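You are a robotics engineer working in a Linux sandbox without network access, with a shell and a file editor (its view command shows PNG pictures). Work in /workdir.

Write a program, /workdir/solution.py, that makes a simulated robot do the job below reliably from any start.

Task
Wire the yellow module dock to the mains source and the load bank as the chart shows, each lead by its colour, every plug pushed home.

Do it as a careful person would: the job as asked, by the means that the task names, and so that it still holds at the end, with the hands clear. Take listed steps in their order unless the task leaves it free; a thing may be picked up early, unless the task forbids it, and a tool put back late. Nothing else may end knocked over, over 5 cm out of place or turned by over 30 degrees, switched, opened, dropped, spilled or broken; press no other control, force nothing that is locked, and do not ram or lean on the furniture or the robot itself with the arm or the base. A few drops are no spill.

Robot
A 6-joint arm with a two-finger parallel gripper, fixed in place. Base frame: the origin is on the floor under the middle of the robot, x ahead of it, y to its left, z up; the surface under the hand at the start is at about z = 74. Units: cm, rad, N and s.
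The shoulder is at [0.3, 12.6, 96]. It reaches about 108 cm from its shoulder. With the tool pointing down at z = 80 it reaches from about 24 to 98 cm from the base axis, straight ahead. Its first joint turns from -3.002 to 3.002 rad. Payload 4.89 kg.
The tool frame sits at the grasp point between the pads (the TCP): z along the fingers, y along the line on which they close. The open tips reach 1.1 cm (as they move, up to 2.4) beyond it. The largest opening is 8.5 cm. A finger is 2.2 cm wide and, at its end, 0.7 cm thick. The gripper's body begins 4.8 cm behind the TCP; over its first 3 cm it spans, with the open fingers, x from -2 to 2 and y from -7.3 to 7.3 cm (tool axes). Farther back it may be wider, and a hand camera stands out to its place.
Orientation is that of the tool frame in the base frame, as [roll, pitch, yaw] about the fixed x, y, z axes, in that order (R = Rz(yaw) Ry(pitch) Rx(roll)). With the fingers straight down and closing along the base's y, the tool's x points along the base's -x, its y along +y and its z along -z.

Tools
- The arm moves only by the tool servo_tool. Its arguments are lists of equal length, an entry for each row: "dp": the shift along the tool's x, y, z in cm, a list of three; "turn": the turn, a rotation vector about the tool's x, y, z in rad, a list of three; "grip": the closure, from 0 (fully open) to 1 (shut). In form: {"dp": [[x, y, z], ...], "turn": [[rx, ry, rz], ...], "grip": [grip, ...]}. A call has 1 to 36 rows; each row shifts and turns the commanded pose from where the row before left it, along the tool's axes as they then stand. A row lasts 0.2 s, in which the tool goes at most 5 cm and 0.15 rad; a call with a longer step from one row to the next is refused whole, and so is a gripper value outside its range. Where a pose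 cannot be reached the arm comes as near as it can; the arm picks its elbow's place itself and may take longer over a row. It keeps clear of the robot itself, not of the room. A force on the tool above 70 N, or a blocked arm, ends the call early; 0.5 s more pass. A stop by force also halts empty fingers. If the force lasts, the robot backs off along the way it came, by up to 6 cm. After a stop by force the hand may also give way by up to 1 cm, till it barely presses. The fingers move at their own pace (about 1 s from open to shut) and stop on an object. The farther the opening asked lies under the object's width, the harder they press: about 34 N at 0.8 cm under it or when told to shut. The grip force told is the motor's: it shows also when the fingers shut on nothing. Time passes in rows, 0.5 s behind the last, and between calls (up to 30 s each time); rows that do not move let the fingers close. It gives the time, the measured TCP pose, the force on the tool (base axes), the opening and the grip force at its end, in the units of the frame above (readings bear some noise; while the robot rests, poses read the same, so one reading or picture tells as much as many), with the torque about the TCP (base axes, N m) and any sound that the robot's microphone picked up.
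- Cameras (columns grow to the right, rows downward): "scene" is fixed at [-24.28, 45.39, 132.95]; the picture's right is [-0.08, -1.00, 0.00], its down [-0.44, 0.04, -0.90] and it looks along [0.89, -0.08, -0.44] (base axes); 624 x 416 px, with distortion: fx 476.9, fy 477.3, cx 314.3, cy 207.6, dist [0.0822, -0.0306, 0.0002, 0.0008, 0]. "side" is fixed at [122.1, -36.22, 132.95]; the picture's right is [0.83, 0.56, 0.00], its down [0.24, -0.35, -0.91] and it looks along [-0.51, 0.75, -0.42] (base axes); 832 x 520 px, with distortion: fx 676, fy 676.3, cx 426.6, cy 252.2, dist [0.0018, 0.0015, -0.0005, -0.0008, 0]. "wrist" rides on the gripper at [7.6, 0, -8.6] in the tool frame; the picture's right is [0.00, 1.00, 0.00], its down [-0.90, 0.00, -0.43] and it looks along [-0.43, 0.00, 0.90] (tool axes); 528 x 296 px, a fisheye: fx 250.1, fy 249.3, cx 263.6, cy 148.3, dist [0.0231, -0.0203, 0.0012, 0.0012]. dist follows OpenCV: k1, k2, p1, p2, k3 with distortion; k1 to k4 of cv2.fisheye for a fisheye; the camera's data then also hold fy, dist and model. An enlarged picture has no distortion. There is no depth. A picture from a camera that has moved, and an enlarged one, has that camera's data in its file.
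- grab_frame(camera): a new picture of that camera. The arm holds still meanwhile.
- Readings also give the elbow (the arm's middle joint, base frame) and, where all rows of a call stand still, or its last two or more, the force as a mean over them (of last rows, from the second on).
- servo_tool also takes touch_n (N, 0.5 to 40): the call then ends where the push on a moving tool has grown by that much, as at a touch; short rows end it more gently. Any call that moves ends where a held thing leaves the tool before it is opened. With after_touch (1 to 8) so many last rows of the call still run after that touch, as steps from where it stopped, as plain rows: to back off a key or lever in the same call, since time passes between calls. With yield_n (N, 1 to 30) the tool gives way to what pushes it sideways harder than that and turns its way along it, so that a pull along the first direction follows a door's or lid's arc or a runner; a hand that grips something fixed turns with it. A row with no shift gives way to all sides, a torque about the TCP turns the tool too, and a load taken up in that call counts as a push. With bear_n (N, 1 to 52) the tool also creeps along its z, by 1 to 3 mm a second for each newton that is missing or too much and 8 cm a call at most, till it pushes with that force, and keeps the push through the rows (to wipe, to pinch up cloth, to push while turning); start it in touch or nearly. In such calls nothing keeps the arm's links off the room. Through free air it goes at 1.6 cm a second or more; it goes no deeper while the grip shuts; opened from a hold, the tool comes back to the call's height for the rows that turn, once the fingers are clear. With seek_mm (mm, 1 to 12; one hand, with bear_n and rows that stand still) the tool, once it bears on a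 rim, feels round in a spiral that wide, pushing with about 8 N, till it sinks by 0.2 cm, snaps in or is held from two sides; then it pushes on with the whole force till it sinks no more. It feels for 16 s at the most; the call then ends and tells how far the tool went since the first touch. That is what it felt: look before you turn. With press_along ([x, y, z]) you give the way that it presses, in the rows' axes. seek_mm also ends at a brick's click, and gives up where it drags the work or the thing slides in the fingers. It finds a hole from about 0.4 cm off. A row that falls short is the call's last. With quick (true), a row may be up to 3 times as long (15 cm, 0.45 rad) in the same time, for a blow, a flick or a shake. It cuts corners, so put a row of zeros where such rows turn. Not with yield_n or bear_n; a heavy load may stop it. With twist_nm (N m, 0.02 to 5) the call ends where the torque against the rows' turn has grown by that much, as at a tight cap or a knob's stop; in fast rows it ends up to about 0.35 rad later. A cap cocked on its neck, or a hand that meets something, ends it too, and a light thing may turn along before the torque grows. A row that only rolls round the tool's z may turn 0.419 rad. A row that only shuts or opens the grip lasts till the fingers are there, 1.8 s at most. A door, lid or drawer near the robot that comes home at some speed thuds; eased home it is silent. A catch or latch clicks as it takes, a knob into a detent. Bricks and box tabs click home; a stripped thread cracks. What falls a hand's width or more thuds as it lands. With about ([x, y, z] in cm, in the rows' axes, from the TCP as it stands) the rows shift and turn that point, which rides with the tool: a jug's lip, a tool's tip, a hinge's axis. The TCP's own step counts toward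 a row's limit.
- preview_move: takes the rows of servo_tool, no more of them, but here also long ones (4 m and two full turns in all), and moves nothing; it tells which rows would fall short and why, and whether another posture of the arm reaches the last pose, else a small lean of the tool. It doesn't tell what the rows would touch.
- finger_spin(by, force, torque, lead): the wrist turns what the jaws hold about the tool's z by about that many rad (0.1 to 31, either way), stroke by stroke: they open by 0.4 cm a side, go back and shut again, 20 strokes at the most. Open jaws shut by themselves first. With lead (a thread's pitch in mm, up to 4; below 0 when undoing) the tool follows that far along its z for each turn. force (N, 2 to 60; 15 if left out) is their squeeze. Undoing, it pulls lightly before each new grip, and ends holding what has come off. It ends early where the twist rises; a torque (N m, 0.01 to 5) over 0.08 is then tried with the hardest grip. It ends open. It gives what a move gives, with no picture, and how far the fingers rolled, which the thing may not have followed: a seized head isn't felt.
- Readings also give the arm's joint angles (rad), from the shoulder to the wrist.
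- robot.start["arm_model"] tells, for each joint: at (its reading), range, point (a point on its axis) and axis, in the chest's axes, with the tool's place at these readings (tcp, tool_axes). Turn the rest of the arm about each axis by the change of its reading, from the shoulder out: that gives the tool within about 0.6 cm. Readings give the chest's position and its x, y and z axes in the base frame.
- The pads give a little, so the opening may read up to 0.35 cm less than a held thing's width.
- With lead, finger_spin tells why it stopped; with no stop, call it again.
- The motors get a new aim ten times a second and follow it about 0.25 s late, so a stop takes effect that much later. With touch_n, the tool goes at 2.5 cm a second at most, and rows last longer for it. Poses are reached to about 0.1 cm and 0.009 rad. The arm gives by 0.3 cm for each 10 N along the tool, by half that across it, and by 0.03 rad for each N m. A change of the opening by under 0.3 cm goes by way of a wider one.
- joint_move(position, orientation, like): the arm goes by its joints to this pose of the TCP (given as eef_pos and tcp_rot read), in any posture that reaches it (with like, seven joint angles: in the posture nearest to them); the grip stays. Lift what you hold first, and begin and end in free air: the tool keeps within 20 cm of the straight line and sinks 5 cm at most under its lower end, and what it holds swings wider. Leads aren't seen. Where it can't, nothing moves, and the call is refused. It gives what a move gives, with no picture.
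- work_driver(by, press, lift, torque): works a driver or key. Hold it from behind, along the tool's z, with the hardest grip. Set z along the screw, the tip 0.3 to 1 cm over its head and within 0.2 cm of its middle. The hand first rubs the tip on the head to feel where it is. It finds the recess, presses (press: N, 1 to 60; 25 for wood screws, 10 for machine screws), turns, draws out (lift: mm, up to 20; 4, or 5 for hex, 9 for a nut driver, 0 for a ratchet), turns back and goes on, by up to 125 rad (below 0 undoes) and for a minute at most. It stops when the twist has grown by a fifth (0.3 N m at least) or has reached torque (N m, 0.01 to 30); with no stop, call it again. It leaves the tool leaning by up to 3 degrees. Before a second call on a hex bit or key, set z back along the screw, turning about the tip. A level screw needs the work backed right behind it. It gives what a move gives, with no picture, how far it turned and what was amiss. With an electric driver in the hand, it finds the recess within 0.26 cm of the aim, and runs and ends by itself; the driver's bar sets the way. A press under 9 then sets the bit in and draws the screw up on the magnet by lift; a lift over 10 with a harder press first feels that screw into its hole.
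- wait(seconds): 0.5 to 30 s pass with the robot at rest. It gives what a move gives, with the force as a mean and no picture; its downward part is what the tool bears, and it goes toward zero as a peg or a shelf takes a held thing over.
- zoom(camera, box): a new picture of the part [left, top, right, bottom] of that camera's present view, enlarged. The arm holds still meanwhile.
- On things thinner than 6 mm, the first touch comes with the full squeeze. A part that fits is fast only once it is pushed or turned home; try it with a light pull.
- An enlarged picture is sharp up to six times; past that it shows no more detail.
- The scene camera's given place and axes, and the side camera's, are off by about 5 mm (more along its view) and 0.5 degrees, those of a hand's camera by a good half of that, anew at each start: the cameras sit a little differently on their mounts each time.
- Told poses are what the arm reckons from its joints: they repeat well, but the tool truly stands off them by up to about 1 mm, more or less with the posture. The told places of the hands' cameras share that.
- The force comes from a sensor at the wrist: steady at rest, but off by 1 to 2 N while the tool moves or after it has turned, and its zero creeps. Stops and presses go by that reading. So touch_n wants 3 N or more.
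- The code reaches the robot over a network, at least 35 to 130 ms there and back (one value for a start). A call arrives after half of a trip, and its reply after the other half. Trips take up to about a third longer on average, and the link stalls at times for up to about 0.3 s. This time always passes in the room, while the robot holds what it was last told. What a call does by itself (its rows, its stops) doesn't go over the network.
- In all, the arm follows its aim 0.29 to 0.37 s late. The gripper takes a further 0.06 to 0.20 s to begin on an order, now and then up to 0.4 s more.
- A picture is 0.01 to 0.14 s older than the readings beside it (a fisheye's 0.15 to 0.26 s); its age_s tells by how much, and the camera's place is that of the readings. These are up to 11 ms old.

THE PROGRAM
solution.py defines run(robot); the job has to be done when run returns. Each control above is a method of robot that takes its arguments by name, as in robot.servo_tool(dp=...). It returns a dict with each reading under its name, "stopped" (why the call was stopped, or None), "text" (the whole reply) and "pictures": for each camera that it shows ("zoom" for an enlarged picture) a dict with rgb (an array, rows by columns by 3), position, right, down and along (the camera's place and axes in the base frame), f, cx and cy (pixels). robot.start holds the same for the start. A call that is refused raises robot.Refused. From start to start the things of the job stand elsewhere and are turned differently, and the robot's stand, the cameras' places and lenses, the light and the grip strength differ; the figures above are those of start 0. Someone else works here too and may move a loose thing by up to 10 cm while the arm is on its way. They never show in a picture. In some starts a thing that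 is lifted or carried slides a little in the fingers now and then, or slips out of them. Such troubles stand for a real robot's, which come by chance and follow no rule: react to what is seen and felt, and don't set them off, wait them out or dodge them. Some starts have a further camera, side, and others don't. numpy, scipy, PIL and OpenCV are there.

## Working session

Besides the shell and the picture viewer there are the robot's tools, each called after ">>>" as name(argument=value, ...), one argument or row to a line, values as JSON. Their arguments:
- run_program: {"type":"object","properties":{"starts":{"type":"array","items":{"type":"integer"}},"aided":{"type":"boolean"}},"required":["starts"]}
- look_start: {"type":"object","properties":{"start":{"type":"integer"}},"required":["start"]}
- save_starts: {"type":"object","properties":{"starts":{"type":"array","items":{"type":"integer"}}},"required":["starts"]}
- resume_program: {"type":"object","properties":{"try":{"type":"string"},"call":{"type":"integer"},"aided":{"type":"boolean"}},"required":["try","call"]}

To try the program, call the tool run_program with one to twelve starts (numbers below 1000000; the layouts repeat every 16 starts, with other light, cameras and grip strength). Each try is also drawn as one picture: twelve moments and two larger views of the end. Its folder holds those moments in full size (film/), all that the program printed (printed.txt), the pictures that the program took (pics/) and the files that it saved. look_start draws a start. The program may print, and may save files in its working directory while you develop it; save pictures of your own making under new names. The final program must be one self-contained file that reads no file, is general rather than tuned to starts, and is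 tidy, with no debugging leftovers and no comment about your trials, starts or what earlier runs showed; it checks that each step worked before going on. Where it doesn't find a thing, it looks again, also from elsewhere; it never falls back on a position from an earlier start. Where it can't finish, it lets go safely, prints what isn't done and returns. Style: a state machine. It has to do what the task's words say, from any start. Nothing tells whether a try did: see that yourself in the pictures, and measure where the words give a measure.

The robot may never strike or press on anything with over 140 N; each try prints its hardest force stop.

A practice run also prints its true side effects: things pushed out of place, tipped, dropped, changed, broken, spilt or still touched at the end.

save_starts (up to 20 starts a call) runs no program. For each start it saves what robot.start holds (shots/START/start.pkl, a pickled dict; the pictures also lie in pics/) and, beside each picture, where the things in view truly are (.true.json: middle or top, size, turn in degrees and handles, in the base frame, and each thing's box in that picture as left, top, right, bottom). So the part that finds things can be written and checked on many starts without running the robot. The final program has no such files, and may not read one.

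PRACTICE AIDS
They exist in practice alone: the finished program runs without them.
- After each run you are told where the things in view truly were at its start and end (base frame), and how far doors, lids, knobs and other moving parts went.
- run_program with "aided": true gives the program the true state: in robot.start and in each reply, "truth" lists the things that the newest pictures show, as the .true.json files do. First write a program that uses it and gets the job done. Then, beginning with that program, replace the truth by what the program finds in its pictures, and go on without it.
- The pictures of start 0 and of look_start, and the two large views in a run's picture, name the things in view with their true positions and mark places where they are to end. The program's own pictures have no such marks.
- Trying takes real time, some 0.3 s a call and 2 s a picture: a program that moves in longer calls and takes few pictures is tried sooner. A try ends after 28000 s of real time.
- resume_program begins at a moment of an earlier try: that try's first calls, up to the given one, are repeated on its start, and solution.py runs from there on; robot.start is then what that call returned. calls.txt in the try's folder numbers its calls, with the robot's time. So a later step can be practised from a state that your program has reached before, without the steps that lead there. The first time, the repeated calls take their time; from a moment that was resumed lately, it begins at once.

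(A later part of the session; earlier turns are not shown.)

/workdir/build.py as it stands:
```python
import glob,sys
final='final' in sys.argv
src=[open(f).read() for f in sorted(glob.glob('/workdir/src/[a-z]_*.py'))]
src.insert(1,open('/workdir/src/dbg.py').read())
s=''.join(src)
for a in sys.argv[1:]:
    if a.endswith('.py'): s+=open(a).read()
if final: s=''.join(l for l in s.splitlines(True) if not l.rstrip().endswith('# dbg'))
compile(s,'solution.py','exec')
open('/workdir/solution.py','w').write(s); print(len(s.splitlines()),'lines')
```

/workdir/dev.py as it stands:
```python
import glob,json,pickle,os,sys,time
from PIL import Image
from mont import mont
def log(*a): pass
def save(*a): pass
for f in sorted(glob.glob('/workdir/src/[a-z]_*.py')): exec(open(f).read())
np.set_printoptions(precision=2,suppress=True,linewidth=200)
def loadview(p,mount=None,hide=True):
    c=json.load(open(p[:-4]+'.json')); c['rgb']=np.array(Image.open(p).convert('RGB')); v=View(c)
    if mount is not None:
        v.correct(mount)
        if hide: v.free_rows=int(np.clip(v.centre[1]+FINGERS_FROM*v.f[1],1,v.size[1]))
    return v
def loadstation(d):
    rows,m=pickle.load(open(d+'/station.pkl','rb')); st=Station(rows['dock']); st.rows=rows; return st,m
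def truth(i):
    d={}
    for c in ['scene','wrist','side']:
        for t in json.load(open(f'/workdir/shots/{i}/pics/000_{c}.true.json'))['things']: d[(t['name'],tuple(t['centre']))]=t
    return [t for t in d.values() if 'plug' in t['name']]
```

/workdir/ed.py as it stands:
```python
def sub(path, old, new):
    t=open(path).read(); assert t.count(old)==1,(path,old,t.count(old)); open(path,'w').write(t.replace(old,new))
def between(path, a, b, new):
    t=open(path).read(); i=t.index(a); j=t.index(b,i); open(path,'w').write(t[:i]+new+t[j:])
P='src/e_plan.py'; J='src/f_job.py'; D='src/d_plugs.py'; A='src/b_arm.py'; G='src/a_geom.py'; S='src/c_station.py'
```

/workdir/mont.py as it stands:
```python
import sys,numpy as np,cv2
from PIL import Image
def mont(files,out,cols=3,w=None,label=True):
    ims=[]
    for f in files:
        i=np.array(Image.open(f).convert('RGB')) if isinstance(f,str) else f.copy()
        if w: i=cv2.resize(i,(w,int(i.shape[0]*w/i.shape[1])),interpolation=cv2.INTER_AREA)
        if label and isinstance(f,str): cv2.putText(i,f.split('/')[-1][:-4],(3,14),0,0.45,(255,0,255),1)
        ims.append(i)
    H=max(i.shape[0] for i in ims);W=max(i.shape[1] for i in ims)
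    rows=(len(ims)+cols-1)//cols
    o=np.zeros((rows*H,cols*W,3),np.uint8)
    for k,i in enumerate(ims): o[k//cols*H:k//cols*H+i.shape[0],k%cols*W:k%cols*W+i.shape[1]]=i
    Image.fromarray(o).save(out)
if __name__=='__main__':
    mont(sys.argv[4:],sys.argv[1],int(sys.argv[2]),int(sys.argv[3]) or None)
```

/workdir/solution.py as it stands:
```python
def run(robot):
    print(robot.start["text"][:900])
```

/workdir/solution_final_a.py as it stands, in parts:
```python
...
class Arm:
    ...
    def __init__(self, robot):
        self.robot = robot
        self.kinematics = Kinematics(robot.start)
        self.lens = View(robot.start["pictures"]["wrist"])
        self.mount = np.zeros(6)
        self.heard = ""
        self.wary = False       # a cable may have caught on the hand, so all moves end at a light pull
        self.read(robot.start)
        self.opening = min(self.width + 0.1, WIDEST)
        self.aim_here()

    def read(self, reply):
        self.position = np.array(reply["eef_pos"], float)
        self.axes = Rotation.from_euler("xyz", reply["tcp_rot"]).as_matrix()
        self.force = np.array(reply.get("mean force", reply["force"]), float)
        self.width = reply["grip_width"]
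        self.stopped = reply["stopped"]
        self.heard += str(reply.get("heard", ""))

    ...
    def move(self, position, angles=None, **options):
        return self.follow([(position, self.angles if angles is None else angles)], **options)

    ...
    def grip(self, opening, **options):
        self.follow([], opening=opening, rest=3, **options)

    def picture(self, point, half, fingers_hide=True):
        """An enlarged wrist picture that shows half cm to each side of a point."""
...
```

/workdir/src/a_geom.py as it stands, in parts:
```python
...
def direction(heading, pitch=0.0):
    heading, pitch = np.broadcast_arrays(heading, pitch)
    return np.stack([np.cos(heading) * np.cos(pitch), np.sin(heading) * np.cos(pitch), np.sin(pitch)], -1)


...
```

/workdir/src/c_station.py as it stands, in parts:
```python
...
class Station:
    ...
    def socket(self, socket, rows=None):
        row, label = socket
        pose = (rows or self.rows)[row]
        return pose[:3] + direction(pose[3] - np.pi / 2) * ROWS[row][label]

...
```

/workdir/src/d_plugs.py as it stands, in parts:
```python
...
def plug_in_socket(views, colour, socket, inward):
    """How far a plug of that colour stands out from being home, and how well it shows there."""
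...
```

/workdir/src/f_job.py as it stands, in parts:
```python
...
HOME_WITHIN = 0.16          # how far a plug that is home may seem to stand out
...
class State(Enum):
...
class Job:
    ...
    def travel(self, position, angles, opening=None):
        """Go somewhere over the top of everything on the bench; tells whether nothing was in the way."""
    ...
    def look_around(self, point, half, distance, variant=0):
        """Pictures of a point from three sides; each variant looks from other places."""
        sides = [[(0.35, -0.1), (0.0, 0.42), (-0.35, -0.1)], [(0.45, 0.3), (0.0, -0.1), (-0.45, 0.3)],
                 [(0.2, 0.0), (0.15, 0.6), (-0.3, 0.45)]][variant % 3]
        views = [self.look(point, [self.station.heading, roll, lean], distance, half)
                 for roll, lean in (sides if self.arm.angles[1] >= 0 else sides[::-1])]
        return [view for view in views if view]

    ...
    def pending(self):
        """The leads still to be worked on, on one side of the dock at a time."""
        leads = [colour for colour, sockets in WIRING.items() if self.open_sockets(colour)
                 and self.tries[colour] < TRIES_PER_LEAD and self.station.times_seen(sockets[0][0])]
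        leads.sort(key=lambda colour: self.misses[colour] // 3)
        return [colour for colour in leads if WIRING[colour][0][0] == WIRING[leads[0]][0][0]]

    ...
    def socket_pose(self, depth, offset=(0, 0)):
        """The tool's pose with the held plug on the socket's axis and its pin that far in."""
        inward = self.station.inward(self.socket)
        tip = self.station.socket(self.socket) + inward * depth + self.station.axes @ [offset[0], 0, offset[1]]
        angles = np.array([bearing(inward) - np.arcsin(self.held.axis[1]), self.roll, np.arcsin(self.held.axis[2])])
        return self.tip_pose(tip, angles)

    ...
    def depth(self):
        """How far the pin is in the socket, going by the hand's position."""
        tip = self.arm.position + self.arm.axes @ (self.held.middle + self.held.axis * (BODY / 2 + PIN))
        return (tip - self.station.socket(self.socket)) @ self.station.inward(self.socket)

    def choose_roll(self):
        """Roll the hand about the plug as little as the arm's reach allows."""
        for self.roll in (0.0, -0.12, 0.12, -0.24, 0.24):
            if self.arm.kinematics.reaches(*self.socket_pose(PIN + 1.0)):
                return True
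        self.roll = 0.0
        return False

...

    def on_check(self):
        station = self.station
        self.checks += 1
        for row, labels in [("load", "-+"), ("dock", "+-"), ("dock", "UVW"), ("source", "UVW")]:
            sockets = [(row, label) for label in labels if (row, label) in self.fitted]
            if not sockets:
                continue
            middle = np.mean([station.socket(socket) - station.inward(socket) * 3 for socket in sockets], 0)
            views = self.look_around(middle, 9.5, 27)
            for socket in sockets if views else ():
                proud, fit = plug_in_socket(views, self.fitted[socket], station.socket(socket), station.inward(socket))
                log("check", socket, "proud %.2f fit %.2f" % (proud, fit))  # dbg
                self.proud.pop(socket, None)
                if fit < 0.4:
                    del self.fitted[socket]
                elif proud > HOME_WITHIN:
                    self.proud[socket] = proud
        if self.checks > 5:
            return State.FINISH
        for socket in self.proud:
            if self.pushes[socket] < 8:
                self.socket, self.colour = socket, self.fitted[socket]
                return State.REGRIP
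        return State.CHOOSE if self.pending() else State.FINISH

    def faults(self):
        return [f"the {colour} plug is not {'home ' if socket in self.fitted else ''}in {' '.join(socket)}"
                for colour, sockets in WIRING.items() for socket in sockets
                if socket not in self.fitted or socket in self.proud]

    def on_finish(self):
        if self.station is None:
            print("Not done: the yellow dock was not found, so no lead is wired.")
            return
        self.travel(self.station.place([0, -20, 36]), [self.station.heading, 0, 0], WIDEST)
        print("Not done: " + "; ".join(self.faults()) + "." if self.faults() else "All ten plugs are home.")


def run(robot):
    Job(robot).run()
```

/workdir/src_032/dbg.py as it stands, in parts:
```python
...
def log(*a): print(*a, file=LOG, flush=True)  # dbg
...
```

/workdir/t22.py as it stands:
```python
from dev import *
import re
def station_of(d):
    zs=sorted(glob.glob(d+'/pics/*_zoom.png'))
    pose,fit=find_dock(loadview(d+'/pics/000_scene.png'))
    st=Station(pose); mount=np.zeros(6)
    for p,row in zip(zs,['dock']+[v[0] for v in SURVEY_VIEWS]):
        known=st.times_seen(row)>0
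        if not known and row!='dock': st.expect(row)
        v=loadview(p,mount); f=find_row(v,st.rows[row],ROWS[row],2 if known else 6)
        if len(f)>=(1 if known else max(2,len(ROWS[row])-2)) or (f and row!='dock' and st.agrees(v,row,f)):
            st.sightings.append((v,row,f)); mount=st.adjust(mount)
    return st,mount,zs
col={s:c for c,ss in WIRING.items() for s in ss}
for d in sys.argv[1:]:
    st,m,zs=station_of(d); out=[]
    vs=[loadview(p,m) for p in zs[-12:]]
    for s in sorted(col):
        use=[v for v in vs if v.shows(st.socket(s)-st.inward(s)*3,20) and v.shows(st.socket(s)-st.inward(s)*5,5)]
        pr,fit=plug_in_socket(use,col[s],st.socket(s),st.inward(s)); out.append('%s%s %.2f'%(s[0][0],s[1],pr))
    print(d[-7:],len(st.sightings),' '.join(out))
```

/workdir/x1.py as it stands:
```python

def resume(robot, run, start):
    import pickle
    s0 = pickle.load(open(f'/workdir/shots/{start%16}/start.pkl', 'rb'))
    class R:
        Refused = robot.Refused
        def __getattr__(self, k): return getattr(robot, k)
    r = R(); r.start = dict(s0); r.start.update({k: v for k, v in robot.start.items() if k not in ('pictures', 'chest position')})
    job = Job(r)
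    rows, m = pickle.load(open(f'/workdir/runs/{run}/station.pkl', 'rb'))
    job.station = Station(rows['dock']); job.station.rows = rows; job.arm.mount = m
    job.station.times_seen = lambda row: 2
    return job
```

>>> resume_program(
  try="033_start71",
  call=135,
)

```text
start 71: the program ran to its end; ended at 331 s after 0 calls; force stops 0; side effects: lt red a is still touched; picture: runs/034_start71/film.png
truly, at the start (base frame, cm): yellow power lead middle [51.4, 55.7, 74.3]; yellow test plug middle [60.2, 42.6, 74.7], turned -155.0 degrees; yellow test plug middle [64.1, 44.4, 74.7], turned -158.0 degrees; green power lead middle [36.3, 47.7, 74.3]; green test plug middle [44.4, 33.0, 74.7], turned -144.0 degrees; green test plug middle [47.9, 35.6, 74.7], turned -144.0 degrees; red power lead middle [46.3, 43.8, 74.3]; red test plug middle [55.5, 29.5, 74.7], turned -132.0 degrees; red test plug middle [58.3, 32.8, 74.7], turned 49.0 degrees; brown power lead middle [77.9, 13.7, 74.6]; brown test plug middle [72.2, 29.2, 74.7], turned -159.0 degrees; brown test plug middle [76.8, 30.7, 74.7], turned -168.0 degrees; blue power lead middle [79.8, 12.5, 74.5]; blue test plug middle [63.3, 15.7, 74.7], turned -113.0 degrees; blue test plug middle [64.7, 19.9, 74.7], turned -110.0 degrees
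truly, at the end (base frame, cm): yellow power lead middle [42.5, 52.4, 80.3]; yellow test plug middle [40.9, 69.9, 81.8], turned 134.0 degrees; yellow test plug middle [59.8, 51.0, 86.4], turned -45.0 degrees; green power lead middle [36.2, 47.7, 74.3]; green test plug middle [44.4, 33.0, 74.7], turned -144.0 degrees; green test plug middle [47.8, 35.5, 74.8], turned -143.0 degrees; red power lead middle [48.6, 44.4, 81.4]; red test plug middle [67.6, 43.3, 86.5], turned -34.0 degrees; red test plug middle [48.7, 62.1, 81.8], turned 112.0 degrees; brown power lead middle [77.9, 13.7, 74.6]; brown test plug middle [72.2, 29.2, 74.7], turned -159.0 degrees; brown test plug middle [76.8, 30.7, 74.7], turned -168.0 degrees; blue power lead middle [79.8, 12.5, 74.5]; blue test plug middle [63.3, 15.7, 74.7], turned -113.0 degrees; blue test plug middle [64.7, 19.9, 74.7], turned -110.0 degrees; docked power module middle [85.4, 58.6, 84.2], turned -45.0 degrees
time_s: 330.7
eef_pos: [66.81, 42.49, 88.47]
tcp_rot: [3.14, 0.157, -2.358]
force: [-0.5, -0.6, -0.3]
mean force: [-16.93, -16.66, 2.99]
wrist_torque: [-0.05, -0.02, -0.02]
grip_width: 1.48
finger_force: 40.8
joint angles: [0.408, 0.634, 0.0, 1.452, 2.231, 1.511, -0.37]
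elbow: [28.79, 10.68, 130.2]
joints allow a turn about the tool's z of: [3.316, -2.618]
chest position: [-0.01, 0.0, 96.01]
chest axes: [[1.0, 0.0, 0.0], [0.0, 1.0, 0.0], [0.0, 0.0, 1.0]]
heard: snap
stopped in row 10: the force on the tool changed by as much as was asked; the commanded pose now lies on the row's line, as far along as the tool got
```

```bash
cd /workdir && cat > t25.py <<'E'
from dev import *
exec(open('t22.py').read().split('col={')[0].replace('from dev import *',''))
for d in sys.argv[1:]:
    st,m,zs=station_of(d); pickle.dump((st.rows,m),open(d+'/station.pkl','wb'))
E
python3 t25.py runs/033_start71 runs/033_start60; ls -la runs/033_start71/station.pkl
cat > x4.py <<'E'

def run(robot):
    job = resume(robot, "033_start71", 71)
    job.fitted = {s: c for c, ss in WIRING.items() for s in ss}
    arm = job.arm
    def show(tag):
        print(tag, "depth %.3f" % job.depth(), "F %.1f" % (arm.force @ inward), repr(arm.heard), (arm.stopped or "")[:20]); arm.heard = ""
    for sock, colour in [(("dock", "W"), "red"), (("dock", "V"), "green")]:
        job.socket, job.colour = sock, colour
        inward = job.station.inward(sock); socket = job.station.socket(sock)
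        job.held = Plug(np.array([-0.5, 0.0, TIPS - 0.5]), direction(np.pi, 0.2), 1.0)
        job.choose_roll()
        position, angles = job.socket_pose(PIN - 0.1)
        def look():
            job.travel(position + UP * 6, angles, LOOSE)
            print("look", plug_in_socket([arm.picture(socket - inward * 3, 5.5, fingers_hide=False)], colour, socket, inward))
        look()
        arm.move(position, angles, touch_n=6, step=0.8); arm.grip(SHUT); show("grip")
        base = arm.aim.copy()
        seq = [0.05, 0.1, 0.15, 0.2, 0.3, 0.4, 0.0] if colour == "red" else [0.1, 0.2, 0.3, 0, -0.05, -0.1, -0.15, -0.2, 0, 0.2, 0.3, 0, -0.2, -0.3, -0.4, -0.1, 0.1, 0.3, 0.4, 0]
        for d in seq:
            arm.move(base + inward * d, angles, rest=3); show("%.2f" % d)
        arm.grip(LOOSE); arm.move(position + UP * 6, angles); look()
E
python3 build.py x1.py x4.py; tail -2 runs/033_start71/calls.txt
```

```text
-rw-r--r-- 1 agent agent 411 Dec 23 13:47 runs/033_start71/station.pkl
1635 lines
464 1040.2 s zoom
465 1044.0 s servo_tool
```

>>> resume_program(
  try="033_start71",
  call=465,
)

```text
start 71: the program ran to its end; ended at 1121 s after 43 calls; force stops 0; side effects: none; picture: runs/035_start71/film.png
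truly, at the start (base frame, cm): yellow power lead middle [51.4, 55.7, 74.3]; yellow test plug middle [60.2, 42.6, 74.7], turned -155.0 degrees; yellow test plug middle [64.1, 44.4, 74.7], turned -158.0 degrees; green power lead middle [36.3, 47.7, 74.3]; green test plug middle [44.4, 33.0, 74.7], turned -144.0 degrees; green test plug middle [47.9, 35.6, 74.7], turned -144.0 degrees; red power lead middle [46.3, 43.8, 74.3]; red test plug middle [55.5, 29.5, 74.7], turned -132.0 degrees; red test plug middle [58.3, 32.8, 74.7], turned 49.0 degrees; brown power lead middle [77.9, 13.7, 74.6]; brown test plug middle [72.2, 29.2, 74.7], turned -159.0 degrees; brown test plug middle [76.8, 30.7, 74.7], turned -168.0 degrees; blue power lead middle [79.8, 12.5, 74.5]; blue test plug middle [63.3, 15.7, 74.7], turned -113.0 degrees; blue test plug middle [64.7, 19.9, 74.7], turned -110.0 degrees
truly, at the end (base frame, cm): yellow power lead middle [42.5, 52.4, 80.2]; yellow test plug middle [40.9, 69.9, 81.8], turned 135.0 degrees; yellow test plug middle [59.8, 51.1, 86.4], turned -45.0 degrees; green power lead middle [45.6, 47.8, 79.6]; green test plug middle [44.8, 66.0, 81.8], turned 134.0 degrees; green test plug middle [63.7, 47.1, 86.4], turned -44.0 degrees; red power lead middle [48.7, 43.6, 80.2]; red test plug middle [67.6, 43.3, 86.4], turned -49.0 degrees; red test plug middle [48.7, 62.1, 81.8], turned 130.0 degrees; brown power lead middle [73.5, 17.6, 76.4]; brown test plug middle [67.1, 38.8, 74.8], turned -158.0 degrees; brown test plug middle [92.5, 17.6, 81.8], turned 133.0 degrees; blue power lead middle [78.6, 10.4, 74.4]; blue test plug middle [62.8, 15.7, 74.8], turned 24.0 degrees; blue test plug middle [64.6, 19.7, 74.8], turned -109.0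 degrees; docked power module middle [85.4, 58.6, 84.2], turned -45.0 degrees
look (np.float64(0.10775951830189545), 1.0)
grip depth 1.811 F -0.4 '' 
0.05 depth 1.816 F -3.6 '' 
0.10 depth 1.807 F -5.3 '' 
0.15 depth 1.864 F -9.7 '' 
0.20 depth 1.871 F -13.5 '' 
0.30 depth 1.894 F -22.2 '' 
0.40 depth 1.898 F -32.3 '' 
0.00 depth 1.896 F -30.9 '' 
look (np.float64(0.051202735686466744), 1.0)
look (np.float64(0.03329929383386571), 1.0)
grip depth 1.892 F -0.5 '' 
0.10 depth 1.892 F -6.3 '' 
0.20 depth 1.906 F -12.2 '' 
0.30 depth 1.904 F -23.6 '' 
0.00 depth 1.913 F -22.8 '' 
-0.05 depth 1.913 F -20.9 '' 
-0.10 depth 1.906 F -19.2 '' 
-0.15 depth 1.904 F -14.8 '' 
-0.20 depth 1.911 F -6.1 '' 
0.00 depth 1.906 F -7.5 '' 
0.20 depth 1.900 F -12.6 '' 
0.30 depth 1.918 F -22.6 '' 
0.00 depth 1.915 F -24.2 '' 
-0.20 depth 1.904 F -16.3 '' 
-0.30 depth 1.907 F -8.6 '' 
-0.40 depth 1.893 F 2.6 '' 
-0.10 depth 1.889 F 7.3 '' 
0.10 depth 1.920 F 3.5 '' 
0.30 depth 1.915 F -7.5 '' 
0.40 depth 1.922 F -19.9 '' 
0.00 depth 1.923 F -19.8 '' 
look (np.float64(0.02286727276272392), 1.0)
```

```bash
cd /workdir && cp solution_final_a.py solution.py; cat runs/03[2]_start*/log.txt runs/029_start*/log.txt runs/026_start*/log.txt | grep "^move" | sed -e 's/.* w [0-9.-]* //' | sed -e 's/[0-9]\+/N/g' | sort | uniq -c | sort -rn | head -20; grep -h "^check" runs/032_start*/log.txt runs/029_start*/log.txt | awk '{print $5}' | sort -n | uniq -c | tr '\n' ';'; echo; grep -n "left\b\|thud" runs/0{26,29,32}_start*/log.txt | cut -c1-220 | head -30; grep -n "HOME_WITHIN\|self.proud\|self.pushes" src/f_job.py
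```

```text
   7813 snap 
   1049  
    314 snap stopped in row N: the force on the tool changed by
    153 snap stopped in row N: the force on the tool changed b
     92 snapthud 
     19 thud 
     10  stopped in row N: the force on the tool changed by
      4 snap stopped in row N: the held thing left the tool; th
      3  stopped in row N: the held thing left the tool; th
      2 snapthud stopped in row N: the held thing left the tool; th
      2 snapthud stopped in row N: the held thing left the tool; t
      2 snap stopped in row N: the held thing left the tool; t
      1 thud stopped in row N: the held thing left the tool; t
      1 -0.03;      2 -0.02;      7 -0.01;      5 -0.00;      6 0.00;     12 0.01;     15 0.02;     27 0.03;     36 0.04;     36 0.05;     30 0.06;     35 0.07;     18 0.08;      3 0.09;      9 0.10;      6 0.11;      1 0.15;      1 0.18;
runs/026_start18/log.txt:113:move 170.9 [56.64 42.29 79.26] [-0.01  0.    0.4 ] err [-0.03  0.02 -0.01] F [ 0.35  0.52 -0.84] w 0.0 snap stopped in row 14: the held thing left the tool; t
runs/026_start27/log.txt:309:move 499.7 [57.65 40.49 93.26] [ 0.79  0.   -0.25] err [ 1.01 -5.95 -5.75] F [ 0.2 -0.1 -1.2] w 0.0 snap stopped in row 8: the held thing left the tool; th
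runs/026_start27/log.txt:518:move 834.8 [79.05 19.09 88.66] [ 0.79  0.   -0.25] err [-3.54  2.84  2.43] F [ 0.   0.2 -0.1] w 0.0 snapthud stopped in row 20: the held thing left the tool; t
runs/026_start27/log.txt:519:move 836.8 [75.51 21.93 91.09] [ 1.68 -0.   -0.01] err [-0.03  0.   -0.02] F [-0.16  0.05  0.36] w 3.0 snapthud 
runs/026_start27/log.txt:521:move 840.4 [ 62.48  42.91 102.62] [ 0.79 -0.35 -0.1 ] err [-0.03 -0.04  0.05] F [-0.51 -0.72  0.57] w 3.0 snapthud 
runs/026_start27/log.txt:523:move 843.2 [ 58.92  24.57 101.78] [0.79 0.   0.42] err [-0.02  0.02  0.05] F [-1.58 -1.27  0.85] w 3.0 snapthud 
runs/026_start27/log.txt:525:move 846.2 [ 77.26  28.14 102.62] [ 0.79  0.35 -0.1 ] err [ 0.02 -0.05 -0.05] F [-0.11 -1.18  2.52] w 3.0 snapthud 
runs/026_start27/log.txt:531:move 850.1 [76.92 25.14 98.65] [ 0.79  0.35 -0.1 ] err [ 0.01  0.03 -0.  ] F [ 0.66 -1.11  1.61] w 3.0 snapthud 
runs/026_start27/log.txt:533:move 853.0 [61.49 22.06 98.41] [0.79 0.   0.42] err [ 0.   -0.02  0.02] F [-1.58 -1.36  1.63] w 3.0 snapthud 
runs/026_start27/log.txt:535:move 855.9 [64.55 37.5  98.65] [ 0.79 -0.35 -0.1 ] err [ 0.04 -0.01 -0.01] F [-0.74 -0.81  0.89] w 3.0 snapthud 
runs/026_start27/log.txt:539:move 864.5 [70.6  27.03 96.46] [2.37 0.   0.11] err [ 0.01 -0.05  0.04] F [-0.7   0.07  0.64] w 3.19 snapthud 
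runs/026_start27/log.txt:541:move 870.5 [69.63 27.98 84.54] [2.37 0.   0.11] err [-0.15  0.   -0.05] F [ 0.1   0.13 -0.25] w 3.19 snapthud 
runs/026_start27/log.txt:542:move 873.2 [69.3  28.29 80.57] [2.37 0.   0.11] err [-0.   -0.03  0.01] F [ 0.39  0.03 -0.37] w 3.19 snapthud 
runs/026_start27/log.txt:545:move 875.2 [69.09 28.44 78.38] [2.37 0.   0.11] err [0.1  0.05 0.07] F [-0.3 -0.5  0.1] w 3.19 snapthud 
runs/026_start27/log.txt:546:move 877.4 [68.95 28.58 76.59] [2.37 0.   0.11] err [-0.07 -0.07 -0.05] F [ 0.03  0.63 -0.28] w 3.19 snapthud 
runs/026_start27/log.txt:547:move 879.4 [68.88 28.51 76.54] [ 2.37 -0.    0.11] err [0.01 0.01 0.04] F [-0.02 -0.16  0.33] w 1.43 snapthud 
runs/026_start27/log.txt:549:move 892.7 [79.16 19.21 88.47] [ 0.79  0.   -0.35] err [0.05 0.05 0.01] F [ 0.76 -1.12  1.16] w 1.43 snapthud 
runs/026_start27/log.txt:553:move 897.2 [84.95 24.86 84.66] [0.78 0.   0.08] err [-0.04  0.03  0.11] F [-1.1 -0.6 -0.3] w 1.43 snapthud 
runs/026_start27/log.txt:554:move 899.4 [86.57 26.49 83.66] [0.78 0.   0.08] err [ 0.03  0.02 -0.07] F [-0.07  0.26 -0.14] w 1.43 snapthud 
runs/026_start27/log.txt:555:move 900.7 [86.71 26.63 83.66] [0.78 0.   0.08] err [ 0.02 -0.04  0.05] F [ 0.04 -0.11 -0.34] w 1.43 snapthud 
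runs/026_start27/log.txt:556:move 903.5 [87.92 27.83 83.66] [0.78 0.   0.08] err [-0.08 -0.    0.06] F [-3.  -1.1  2.1] w 1.43 snapthud 
runs/026_start29/log.txt:375:move 581.6 [70.43 27.94 93.27] [ 0.78  0.   -0.24] err [0.09 0.13 0.06] F [-1.91 -0.1  -0.03] w 0.0 snapthud stopped in row 22: the held thing left the tool; t
runs/026_start29/log.txt:376:move 583.5 [70.52 28.07 93.33] [ 0.78 -0.   -0.25] err [0. 0. 0.] F [-1.84  0.22 -0.57] w 3.0 snapthud 
runs/026_start29/log.txt:378:move 585.8 [ 69.79  35.92 102.76] [ 0.78 -0.35 -0.1 ] err [-0.04  0.04  0.01] F [-0.67  0.29 -0.9 ] w 3.0 snapthud 
runs/026_start29/log.txt:380:move 588.6 [ 66.2   17.58 101.91] [0.78 0.   0.42] err [ 0.03 -0.07  0.01] F [-1.76  0.83  0.3 ] w 3.0 snapthud 
runs/026_start29/log.txt:382:move 591.2 [ 81.31  17.87 102.81] [0.78 0.35 0.05] err [ 0.03  0.07 -0.06] F [-3.17  0.2   0.99] w 3.0 snapthud 
runs/026_start29/log.txt:388:move 596.0 [78.17 29.84 98.69] [ 0.78  0.35 -0.1 ] err [ 0.04 -0.03 -0.  ] F [-2.91  0.26  0.74] w 3.0 snapthud 
runs/026_start29/log.txt:390:move 598.9 [62.73 26.79 98.45] [0.78 0.   0.42] err [-0.02 -0.03  0.01] F [-2.    0.65  0.43] w 3.0 snapthud 
runs/026_start29/log.txt:392:move 601.7 [65.83 42.22 98.69] [ 0.78 -0.35 -0.1 ] err [-0.06  0.04  0.06] F [-0.59  0.32 -0.4 ] w 3.0 snapthud 
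runs/026_start29/log.txt:396:move 608.5 [73.2  30.   96.34] [2.32 0.   0.21] err [ 0.08 -0.01 -0.  ] F [ 0.72 -0.32 -0.72] w 3.21 snapthud 
25:HOME_WITHIN = 0.16          # how far a plug that is home may seem to stand out
58:        self.proud = {}                 # socket -> how far its plug stands out
59:        self.tries, self.misses, self.pushes, self.asides = Counter(), Counter(), Counter(), Counter()
514:        self.pushes[self.socket] += 1
515:        self.proud.pop(self.socket, None)
520:        if not snapped and proud > HOME_WITHIN:
521:            self.proud[self.socket] = proud
522:            if self.pushes[self.socket] < 6:
530:        position, angles = self.socket_pose(PIN - self.proud[self.socket])
535:            self.pushes[self.socket] += 1
538:        if self.pushes[self.socket] % 3 or self.proud[self.socket] < 0.4:
543:        del self.fitted[self.socket], self.proud[self.socket]
562:                self.proud.pop(socket, None)
565:                elif proud > HOME_WITHIN:
566:                    self.proud[socket] = proud
569:        for socket in self.proud:
570:            if self.pushes[socket] < 8:
578:                if socket not in self.fitted or socket in self.proud]
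```

```bash
cd /workdir && grep -n "^check.*proud 0.1[2-9]" runs/032_start*/log.txt runs/029_start*/log.txt; for f in $(grep -l "^check.*proud 0.1[2-9]" runs/032_start*/log.txt runs/029_start*/log.txt); do echo "## $f"; grep -n "^pushed\|^check\|REGRIP\|SET_DOWN\|HAUL" $f | cut -c1-120; done; for b in 026 029 032; do echo $b $(grep -c "held thing left" runs/${b}_start*/log.txt | sed 's/.*start//; s/\/log.txt//' | tr '\n' ' '); done; sed -n 80,125p src/b_arm.py
```

```text
runs/029_start32/log.txt:722:check ('dock', '+') proud 0.15 fit 1.00
runs/029_start54/log.txt:662:check ('source', 'V') proud 0.18 fit 1.00
## runs/029_start32/log.txt
148:pushed yellow ('source', 'U') depth 3.34 proud 0.46 fit 0.99 
149:-- REGRIP yellow ('source', 'U')
159:pushed yellow ('source', 'U') depth 1.95 proud 0.04 fit 1.00 snap
206:pushed yellow ('dock', 'U') depth 2.12 proud 0.02 fit 0.78 snap
252:pushed red ('source', 'W') depth 2.18 proud 0.04 fit 1.00 snap
282:-- SET_DOWN red ('dock', 'W')
332:pushed red ('dock', 'W') depth 2.10 proud 0.06 fit 1.00 snap
376:pushed green ('source', 'V') depth 2.08 proud 0.03 fit 1.00 snap
448:pushed green ('dock', 'V') depth 2.11 proud 0.01 fit 1.00 snap
527:pushed brown ('load', '+') depth 2.07 proud 0.06 fit 1.00 snap
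577:pushed brown ('dock', '+') depth 2.04 proud 0.07 fit 1.00 snap
656:pushed blue ('load', '-') depth 2.28 proud 0.09 fit 1.00 snap
704:pushed blue ('dock', '-') depth 2.13 proud 0.11 fit 1.00 snap
714:check ('load', '-') proud 0.05 fit 1.00
715:check ('load', '+') proud 0.03 fit 1.00
722:check ('dock', '+') proud 0.15 fit 1.00
723:check ('dock', '-') proud 0.11 fit 1.00
730:check ('dock', 'U') proud 0.05 fit 0.88
731:check ('dock', 'V') proud 0.03 fit 1.00
732:check ('dock', 'W') proud 0.04 fit 1.00
739:check ('source', 'U') proud 0.08 fit 1.00
740:check ('source', 'V') proud 0.06 fit 0.98
741:check ('source', 'W') proud 0.07 fit 1.00
## runs/029_start54/log.txt
108:pushed yellow ('source', 'U') depth 1.97 proud 0.02 fit 1.00 snap
155:pushed red ('source', 'W') depth 2.08 proud 0.05 fit 1.00 snap
201:pushed green ('source', 'V') depth 1.96 proud 0.18 fit 1.00 snap
246:pushed green ('dock', 'V') depth 1.93 proud 0.01 fit 1.00 snap
275:-- SET_DOWN red ('dock', 'W')
308:-- SET_DOWN yellow ('dock', 'U')
363:pushed yellow ('dock', 'U') depth 2.22 proud 0.03 fit 0.73 snap
411:pushed red ('dock', 'W') depth 2.02 proud 0.01 fit 1.00 snap
457:pushed brown ('load', '+') depth 2.02 proud 0.01 fit 1.00 snap
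508:pushed brown ('dock', '+') depth 2.06 proud 0.03 fit 1.00 snap
583:pushed blue ('load', '-') depth 2.01 proud 0.01 fit 1.00 snap
626:pushed blue ('dock', '-') depth 2.00 proud 0.01 fit 1.00 snap
636:check ('load', '-') proud 0.08 fit 1.00
637:check ('load', '+') proud 0.08 fit 1.00
644:check ('dock', '+') proud 0.05 fit 1.00
645:check ('dock', '-') proud 0.05 fit 1.00
652:check ('dock', 'U') proud 0.06 fit 0.89
653:check ('dock', 'V') proud 0.10 fit 1.00
654:check ('dock', 'W') proud 0.05 fit 1.00
661:check ('source', 'U') proud 0.06 fit 1.00
662:check ('source', 'V') proud 0.18 fit 1.00
663:check ('source', 'W') proud 0.07 fit 1.00
664:-- REGRIP green ('source', 'V')
674:pushed green ('source', 'V') depth 2.06 proud 0.08 fit 1.00 
684:check ('load', '-') proud 0.06 fit 1.00
685:check ('load', '+') proud 0.07 fit 1.00
692:check ('dock', '+') proud 0.05 fit 1.00
693:check ('dock', '-') proud 0.07 fit 1.00
700:check ('dock', 'U') proud 0.03 fit 0.89
701:check ('dock', 'V') proud 0.10 fit 1.00
702:check ('dock', 'W') proud 0.04 fit 1.00
709:check ('source', 'U') proud 0.06 fit 1.00
710:check ('source', 'V') proud 0.10 fit 1.00
711:check ('source', 'W') proud 0.07 fit 1.00
026 18:1 20:0 23:0 25:0 26:0 27:2 28:0 29:1 30:0 31:0 33:0 38:0
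029 32:4 34:0 35:0 36:0 37:0 39:0 40:0 41:0 42:1 43:1 44:0 54:2
032 45:1 46:0 47:0 48:0 49:0 50:0 51:0 52:0 53:1 55:0 56:0 59:0
        self.aim_here()

    def read(self, reply):
        self.position = np.array(reply["eef_pos"], float)
        self.axes = Rotation.from_euler("xyz", reply["tcp_rot"]).as_matrix()
        self.force = np.array(reply.get("mean force", reply["force"]), float)
        self.width = reply["grip_width"]
        self.stopped = reply["stopped"]
        self.heard += str(reply.get("heard", ""))
        self.time = reply["time_s"]  # dbg

    def aim_here(self):
        self.aim, self.angles = self.position.copy(), tool_angles(self.axes)
        self.angles[0] = self.kinematics.unwrap(self.aim, self.angles[0])

    def follow(self, poses, opening=None, step=4.0, turn=0.12, rest=2, **options):
        """Go through poses (position, angles); tells whether nothing stopped the move."""
        if opening is not None:
            self.opening = opening
        if self.wary and poses:
            options.setdefault("touch_n", 10)
        self.aim_here()
        path = [np.r_[self.aim, self.angles]]
        for position, angles in poses:
            goal = np.r_[position, self.kinematics.unwrap(position, angles[0]), angles[1:]]
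            change = goal - path[-1]
            rows = max(np.linalg.norm(change[:3]) / step, np.linalg.norm(change[3:]) / turn, 1e-6)
            path += list(np.linspace(path[-1], goal, int(np.ceil(rows)) + 1)[1:])
        path += [path[-1]] * rest
        axes = [tool_axes(pose[3:]) for pose in path]
        shifts = [(r.T @ (b[:3] - a[:3])).tolist() for a, b, r in zip(path, path[1:], axes)]
        turns = [Rotation.from_matrix(a.T @ b).as_rotvec().round(7).tolist() for a, b in zip(axes, axes[1:])]
        grip = float(np.clip(1 - self.opening / WIDEST, 0, 1))
        for first in range(0, len(shifts), 36):
            rows = slice(first, first + 36)
            self.read(self.robot.servo_tool(dp=shifts[rows], turn=turns[rows],
                                            grip=[grip] * len(shifts[rows]), **options))
            if self.stopped:
                break
        self.aim, self.angles = path[-1][:3].copy(), path[-1][3:].copy()
        log("move", self.time, self.aim, self.angles, "err", self.position - self.aim, "F", self.force, "w", self.width, self.heard, (self.stopped or "")[:50])  # dbg
        if self.stopped or np.linalg.norm(self.position - self.aim) > 1.5:
            self.aim_here()
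            return False
        return True
```

```bash
cd /workdir && python3 - <<'E'
from ed import *
sub(J,'''HOME_WITHIN = 0.16          # how far a plug that is home may seem to stand out
''','''HOME_WITHIN = 0.16          # how far a plug that is home may seem to stand out
DOUBTFUL = 0.115            # a plug that seems to stand out farther is pushed a second time
''')
sub(J,'''        self.proud = {}                 # socket -> how far its plug stands out
''','''        self.proud = {}                 # socket -> how far its plug stands out
        self.to_push = []               # the sockets whose plugs the last check found wanting
''')
between(J,'    def on_check(self):','    def faults(self):','''    def measure_fitted(self):
        """See whether each fitted plug is still in its socket, and how far it stands out."""
        station = self.station
        for row, labels in [("load", "-+"), ("dock", "+-"), ("dock", "UVW"), ("source", "UVW")]:
            sockets = [(row, label) for label in labels if (row, label) in self.fitted]
            if not sockets:
                continue
            middle = np.mean([station.socket(socket) - station.inward(socket) * 3 for socket in sockets], 0)
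            views = self.look_around(middle, 9.5, 27)
            for socket in sockets if views else ():
                proud, fit = plug_in_socket(views, self.fitted[socket], station.socket(socket), station.inward(socket))
                log("check", socket, "proud %.2f fit %.2f" % (proud, fit))  # dbg
                self.proud.pop(socket, None)
                if fit < 0.4:
                    del self.fitted[socket]
                elif proud > (DOUBTFUL if self.pushes[socket] < 2 else HOME_WITHIN):
                    self.proud[socket] = proud

    def on_check(self):
        if not self.to_push:
            self.measure_fitted()
            self.checks += 1
            if self.checks > 5:
                return State.FINISH
            self.to_push = [socket for socket in self.proud if self.pushes[socket] < 8]
        if self.to_push:
            self.socket = self.to_push.pop()
            self.colour = self.fitted[self.socket]
            return State.REGRIP
        return State.CHOOSE if self.pending() else State.FINISH

''')
sub(A,'''        self.heard = ""
        self.wary''','''        self.heard, self.slips = "", 0
        self.wary''')
sub(A,'''        self.heard += str(reply.get("heard", ""))
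''','''        self.heard += str(reply.get("heard", ""))
        self.slips += "left the tool" in (self.stopped or "")
''')
sub(J,'''        print("Not done: " + "; ".join(self.faults()) + "." if self.faults() else "All ten plugs are home.")
''','''        print("Not done: " + "; ".join(self.faults()) + "." if self.faults() else "All ten plugs are home.")
        if self.arm.slips:
            print("Times that a lead slipped out of the fingers:", self.arm.slips)
''')
E
echo 'DOUBTFUL = -1.0' > x5.py; python3 build.py x5.py; tail -12 solution.py
```

```text
1611 lines
        if self.station is None:
            print("Not done: the yellow dock was not found, so no lead is wired.")
            return
        self.travel(self.station.place([0, -20, 36]), [self.station.heading, 0, 0], WIDEST)
        print("Not done: " + "; ".join(self.faults()) + "." if self.faults() else "All ten plugs are home.")
        if self.arm.slips:
            print("Times that a lead slipped out of the fingers:", self.arm.slips)


def run(robot):
    Job(robot).run()
DOUBTFUL = -1.0
```

>>> run_program(
  starts=[60,66,68,71],
)

```text
start 60: the program ran to its end; ended at 1089 s after 499 calls; force stops 0; side effects: none; picture: runs/036_start60/film.png
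truly, at the start (base frame, cm): yellow power lead middle [54.1, 38.7, 74.6]; yellow test plug middle [69.1, 28.7, 74.7], turned -118.0 degrees; yellow test plug middle [69.2, 35.3, 74.7], turned 55.0 degrees; green power lead middle [34.2, 46.2, 74.3]; green test plug middle [41.9, 31.3, 74.7], turned -146.0 degrees; green test plug middle [45.5, 33.7, 74.7], turned -146.0 degrees; red power lead middle [51.4, 41.6, 74.3]; red test plug middle [58.5, 25.8, 74.7], turned -144.0 degrees; red test plug middle [61.8, 29.3, 74.8], turned -85.0 degrees; brown power lead middle [79.2, 4.4, 74.3]; brown test plug middle [70.4, 18.7, 74.7], turned -156.0 degrees; brown test plug middle [74.3, 20.5, 74.7], turned -156.0 degrees; blue power lead middle [66.5, 0.7, 74.3]; blue test plug middle [56.2, 14.1, 74.7], turned 30.0 degrees; blue test plug middle [60.0, 16.2, 74.7], turned 30.0 degrees
truly, at the end (base frame, cm): yellow power lead middle [47.4, 42.0, 78.4]; yellow test plug middle [44.5, 59.3, 81.8], turned -49.0 degrees; yellow test plug middle [63.4, 40.4, 86.4], turned 137.0 degrees; green power lead middle [49.2, 36.6, 79.7]; green test plug middle [48.4, 55.4, 81.8], turned -45.0 degrees; green test plug middle [67.2, 36.6, 86.4], turned 139.0 degrees; red power lead middle [52.9, 35.3, 80.2]; red test plug middle [52.3, 51.5, 81.8], turned 153.0 degrees; red test plug middle [71.1, 32.7, 86.3], turned -44.0 degrees; brown power lead middle [77.4, 7.8, 80.5]; brown test plug middle [76.6, 27.1, 86.4], turned -48.0 degrees; brown test plug middle [96.5, 7.3, 81.8], turned 131.0 degrees; blue power lead middle [75.9, 6.6, 80.1]; blue test plug middle [80.5, 23.3, 86.4], turned -45.0 degrees; blue test plug middle [92.6, 11.2, 81.8], turned -45.0 degrees
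All ten plugs are home.

start 66: the program ran to its end; ended at 1381 s after 603 calls; force stops 1, the hardest at 137 N; side effects: none; picture: runs/036_start66/film.png
truly, at the start (base frame, cm): yellow power lead middle [41.1, 60.0, 74.5]; yellow test plug middle [54.3, 49.9, 74.7], turned -120.0 degrees; yellow test plug middle [56.7, 53.4, 74.7], turned -121.0 degrees; green power lead middle [29.5, 59.8, 74.4]; green test plug middle [35.9, 43.2, 74.7], turned -156.0 degrees; green test plug middle [37.9, 46.8, 74.7], turned -157.0 degrees; red power lead middle [51.7, 56.2, 74.5]; red test plug middle [59.6, 41.9, 74.7], turned -147.0 degrees; red test plug middle [63.2, 44.3, 74.7], turned 33.0 degrees; brown power lead middle [76.1, 15.3, 74.3]; brown test plug middle [68.0, 30.0, 74.7], turned -159.0 degrees; brown test plug middle [72.0, 31.5, 74.7], turned -159.0 degrees; blue power lead middle [68.1, 23.5, 74.5]; blue test plug middle [55.6, 32.5, 74.7], turned 67.0 degrees; blue test plug middle [57.3, 36.5, 74.7], turned -114.0 degrees
truly, at the end (base frame, cm): yellow power lead middle [41.2, 58.1, 80.0]; yellow test plug middle [37.4, 73.5, 81.8], turned -45.0 degrees; yellow test plug middle [56.3, 54.6, 86.4], turned -39.0 degrees; green power lead middle [47.3, 49.1, 84.6]; green test plug middle [60.2, 50.7, 86.4], turned 136.0 degrees; green test plug middle [41.3, 69.6, 81.8], turned 137.0 degrees; red power lead middle [46.1, 52.0, 81.3]; red test plug middle [45.2, 65.7, 81.8], turned -69.0 degrees; red test plug middle [64.1, 46.8, 86.4], turned -45.0 degrees; brown power lead middle [70.0, 21.8, 80.3]; brown test plug middle [69.6, 41.3, 86.4], turned -46.0 degrees; brown test plug middle [89.4, 21.5, 81.8],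 turned 130.0 degrees; blue power lead middle [68.7, 22.2, 80.3]; blue test plug middle [73.5, 37.4, 86.4], turned -46.0 degrees; blue test plug middle [85.5, 25.4, 81.8], turned -27.0 degrees
All ten plugs are home.

start 68: the program ran to its end; ended at 1156 s after 495 calls; force stops 0; side effects: none; picture: runs/036_start68/film.png
truly, at the start (base frame, cm): yellow power lead middle [49.2, 57.9, 74.4]; yellow test plug middle [59.4, 45.5, 74.7], turned -133.0 degrees; yellow test plug middle [63.2, 47.7, 74.7], turned 49.0 degrees; green power lead middle [35.6, 48.1, 74.3]; green test plug middle [43.3, 33.2, 74.7], turned -146.0 degrees; green test plug middle [46.9, 35.7, 74.7], turned -146.0 degrees; red power lead middle [50.5, 46.7, 74.3]; red test plug middle [54.3, 30.4, 74.7], turned -165.0 degrees; red test plug middle [58.3, 31.7, 74.7], turned -160.0 degrees; brown power lead middle [84.8, 27.0, 79.8]; brown test plug middle [70.7, 28.8, 74.7], turned 76.0 degrees; brown test plug middle [71.8, 33.1, 74.7], turned -104.0 degrees; blue power lead middle [80.5, 16.9, 74.3]; blue test plug middle [63.8, 18.7, 74.7], turned 77.0 degrees; blue test plug middle [64.8, 22.9, 74.7], turned 77.0 degrees
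truly, at the end (base frame, cm): yellow power lead middle [42.5, 52.9, 81.0]; yellow test plug middle [40.9, 69.9, 81.8], turned 147.0 degrees; yellow test plug middle [59.8, 51.0, 86.4], turned -44.0 degrees; green power lead middle [44.2, 47.0, 81.1]; green test plug middle [63.7, 47.2, 86.4], turned -45.0 degrees; green test plug middle [44.8, 66.0, 81.8], turned -48.0 degrees; red power lead middle [48.9, 44.1, 81.0]; red test plug middle [67.6, 43.3, 86.4], turned 132.0 degrees; red test plug middle [48.7, 62.2, 81.8], turned -140.0 degrees; brown power lead middle [79.6, 21.5, 82.2]; brown test plug middle [92.9, 17.9, 81.8], turned 134.0 degrees; brown test plug middle [73.1, 37.7, 86.4], turned 135.0 degrees; blue power lead middle [72.7, 17.3, 80.2]; blue test plug middle [77.0, 33.9, 86.4], turned 138.0 degrees; blue test plug middle [89.0, 21.8, 81.8], turned 128.0 degrees
All ten plugs are home.

start 71: the program ran to its end; ended at 1362 s after 571 calls; force stops 0; side effects: none; picture: runs/036_start71/film.png
truly, at the start (base frame, cm): yellow power lead middle [51.4, 55.7, 74.3]; yellow test plug middle [60.2, 42.6, 74.7], turned -155.0 degrees; yellow test plug middle [64.1, 44.4, 74.7], turned -158.0 degrees; green power lead middle [36.3, 47.7, 74.3]; green test plug middle [44.4, 33.0, 74.7], turned -144.0 degrees; green test plug middle [47.9, 35.6, 74.7], turned -144.0 degrees; red power lead middle [46.3, 43.8, 74.3]; red test plug middle [55.5, 29.5, 74.7], turned -132.0 degrees; red test plug middle [58.3, 32.8, 74.7], turned 49.0 degrees; brown power lead middle [77.9, 13.7, 74.6]; brown test plug middle [72.2, 29.2, 74.7], turned -159.0 degrees; brown test plug middle [76.8, 30.7, 74.7], turned -168.0 degrees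; blue power lead middle [79.8, 12.5, 74.5]; blue test plug middle [63.3, 15.7, 74.7], turned -113.0 degrees; blue test plug middle [64.7, 19.9, 74.7], turned -110.0 degrees
truly, at the end (base frame, cm): yellow power lead middle [42.9, 53.1, 80.6]; yellow test plug middle [40.9, 69.9, 81.8], turned 132.0 degrees; yellow test plug middle [59.8, 51.0, 86.4], turned -45.0 degrees; green power lead middle [46.1, 47.9, 79.7]; green test plug middle [44.8, 66.0, 81.8], turned -41.0 degrees; green test plug middle [63.7, 47.2, 86.4], turned 138.0 degrees; red power lead middle [49.8, 44.9, 82.9]; red test plug middle [67.6, 43.3, 86.4], turned -45.0 degrees; red test plug middle [48.7, 62.1, 81.8], turned -46.0 degrees; brown power lead middle [76.2, 19.1, 82.6]; brown test plug middle [73.1, 37.7, 86.4], turned 135.0 degrees; brown test plug middle [92.9, 18.0, 81.8], turned 134.0 degrees; blue power lead middle [78.6, 18.6, 80.2]; blue test plug middle [77.0, 33.8, 86.4], turned 136.0 degrees; blue test plug middle [89.0, 21.8, 81.8], turned 138.0 degrees
All ten plugs are home.
Times that a lead slipped out of the fingers: 1
```

```bash
cd /workdir; L=runs/036_start66/log.txt; grep -n "stopped" $L | grep -v "changed by\|changed b" | cut -c1-240; n=$(grep -n "passed its" $L | head -1 | cut -d: -f1); sed -n "$((n-32)),$((n+22))p" $L | cut -c1-230
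```

```text
293:move 464.8 [53.93 51.55 76.9 ] [-0.03 -0.01  0.31] err [-0.24  0.13  0.4 ] F [-28.35  10.53  31.29] w 0.0 snap stopped in row 2: the force on the tool passed its
-- SET_DOWN yellow ('dock', 'U')
place [-21.35 -12.89   3.44] [-0.9 -0.   0.4] False
move 406.2 [41.91 53.22 79.6 ] [-0.9 -0.   0.4] err [12.35 -1.92 -1.43] F [-4.4  0.6  9. ] w 0.0 snap stopped in row 2: the force on the tool changed by
move 408.3 [54.26 51.3  78.17] [-0.01  0.01  0.42] err [-0.01  0.    0.01] F [-0.34  0.34  0.23] w 2.4 snap 
move 415.8 [47.77 51.24 92.81] [-0.01  0.01  0.42] err [ 0.09 -0.   -0.5 ] F [ 0.04 -0.02 -0.09] w 2.4 snap 
===== CHOOSE yellow ('dock', 'U')
move 422.0 [ 47.86  51.24 105.16] [-0.01  0.01  0.42] err [ 0.11 -0.05 -0.03] F [ 0.06 -0.27 -0.01] w 2.4 snap 
move 425.3 [ 58.41  40.29 102.78] [ 0.78  0.35 -0.1 ] err [-0.05  0.01  0.03] F [-0.29 -0.08  0.21] w 2.4 snap 
picture 55
move 428.1 [ 40.06  36.76 101.93] [0.78 0.   0.42] err [ 0.02 -0.07  0.01] F [-0.73  0.27 -0.39] w 2.4 snap 
picture 56
move 431.1 [ 43.67  55.1  102.78] [ 0.78 -0.35 -0.1 ] err [-0.01  0.   -0.03] F [-0.27  1.32  0.46] w 2.4 snap 
picture 57
plug yellow [-10.15  -4.9    0.71] [0.98 0.21 0.01] fit 0.93 (1.78, 'firm') ['red'] -7.3
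plug red [-4.9   0.03  0.7 ] [0.74 0.67 0.02] fit 0.84 None ['yellow'] -1.1
-- INSPECT yellow ('dock', 'U')
move 437.6 [51.57 59.36 98.82] [ 0.78 -0.35 -0.1 ] err [ 0.06  0.02 -0.02] F [0.29 1.46 0.44] w 2.4 snap 
picture 58
move 440.4 [48.46 43.93 98.58] [0.78 0.   0.42] err [-0.06  0.05  0.07] F [-0.61  0.35 -0.5 ] w 2.4 snap 
picture 59
move 443.2 [63.91 46.96 98.82] [ 0.78  0.35 -0.1 ] err [-0.03  0.02  0.07] F [-0.35  0.42  0.52] w 2.4 snap 
picture 60
close [-10.18  -4.89   0.68] [0.98 0.2  0.01] fit 0.93 firm [-0.03 -0.01  0.31] o4.8 t0.55 c3.22 ('dock', 'W')
-- GRASP yellow ('dock', 'U')
move 450.7 [47.91 51.82 95.93] [-0.03 -0.01  0.31] err [-0.02 -0.06 -0.06] F [ 0.02 -0.16  0.57] w 4.8 snap 
wary
move 456.5 [51.55 51.65 84.5 ] [-0.03 -0.01  0.31] err [0.05 0.03 0.05] F [-0.18  0.07 -0.45] w 4.8 snap 
move 459.2 [52.77 51.59 80.69] [-0.03 -0.01  0.31] err [ 0.05 -0.03  0.03] F [0.44 0.28 0.3 ] w 4.8 snap 
picture 61
hover [-0.04 -0.08  0.  ] -0.00 fit 1.00
move 461.1 [53.36 51.52 78.59] [-0.03 -0.01  0.31] err [-0.07 -0.05 -0.04] F [-0.3 -0.4  0.2] w 4.8 snap 
move 463.2 [53.9  51.49 76.88] [-0.03 -0.01  0.31] err [0.03 0.06 0.02] F [-0.08  0.3   0.63] w 4.8 snap 
move 464.8 [53.93 51.55 76.9 ] [-0.03 -0.01  0.31] err [-0.24  0.13  0.4 ] F [-28.35  10.53  31.29] w 0.0 snap stopped in row 2: the force on the tool passed its
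move 466.9 [53.69 51.68 77.3 ] [-0.03  0.    0.29] err [-0.08  0.06 -0.09] F [-0.25  0.15  0.02] w 4.75 snap 
move 474.4 [49.   51.82 92.53] [-0.03  0.    0.29] err [ 0.01  0.04 -0.01] F [ 0.25 -0.15 -0.31] w 4.75 snap 
===== CHOOSE yellow ('dock', 'U')
move 480.6 [ 49.01  51.86 105.16] [-0.03  0.    0.29] err [-0.07 -0.05  0.03] F [-0.19 -0.07 -0.16] w 4.75 snap 
move 483.8 [ 58.41  40.29 102.78] [ 0.78  0.35 -0.1 ] err [0.01 0.03 0.03] F [-0.48  0.11  0.38] w 4.75 snap 
picture 62
move 486.8 [ 40.06  36.76 101.93] [0.78 0.   0.42] err [-0.02 -0.03 -0.03] F [-1.08  0.08 -0.41] w 4.75 snap 
picture 63
move 489.5 [ 43.67  55.1  102.78] [ 0.78 -0.35 -0.1 ] err [-0.13  0.03 -0.01] F [-0.23  1.29  0.72] w 4.75 snap 
picture 64
plug yellow [-9.44 -3.03  0.8 ] [ 0.99  0.16 -0.  ] fit 0.94 (2.7, 'firm') [] -3.0
plug red [-6.66  1.42  0.71] [0.77 0.64 0.04] fit 0.87 None ['yellow'] -1.7
-- INSPECT red ('dock', 'W')
move 496.9 [58.52 61.34 98.82] [ 0.78 -0.35 -0.1 ] err [ 0.02 -0.02  0.  ] F [-0.06  1.31  0.88] w 4.75 snap 
picture 65
move 499.7 [55.41 45.91 98.58] [0.78 0.   0.42] err [ 0.    0.05 -0.1 ] F [-0.89  0.14 -0.23] w 4.75 snap 
picture 66
move 502.5 [70.85 48.95 98.82] [ 0.78  0.35 -0.1 ] err [0.05 0.05 0.02] F [-0.96  0.06  1.19] w 4.75 snap 
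picture 67
===== CHOOSE red ('dock', 'W')
move 507.3 [ 58.41  40.29 102.78] [ 0.78  0.35 -0.1 ] err [-0.03  0.03  0.02] F [-0.7   0.08  0.  ] w 4.75 snap 
picture 68
```

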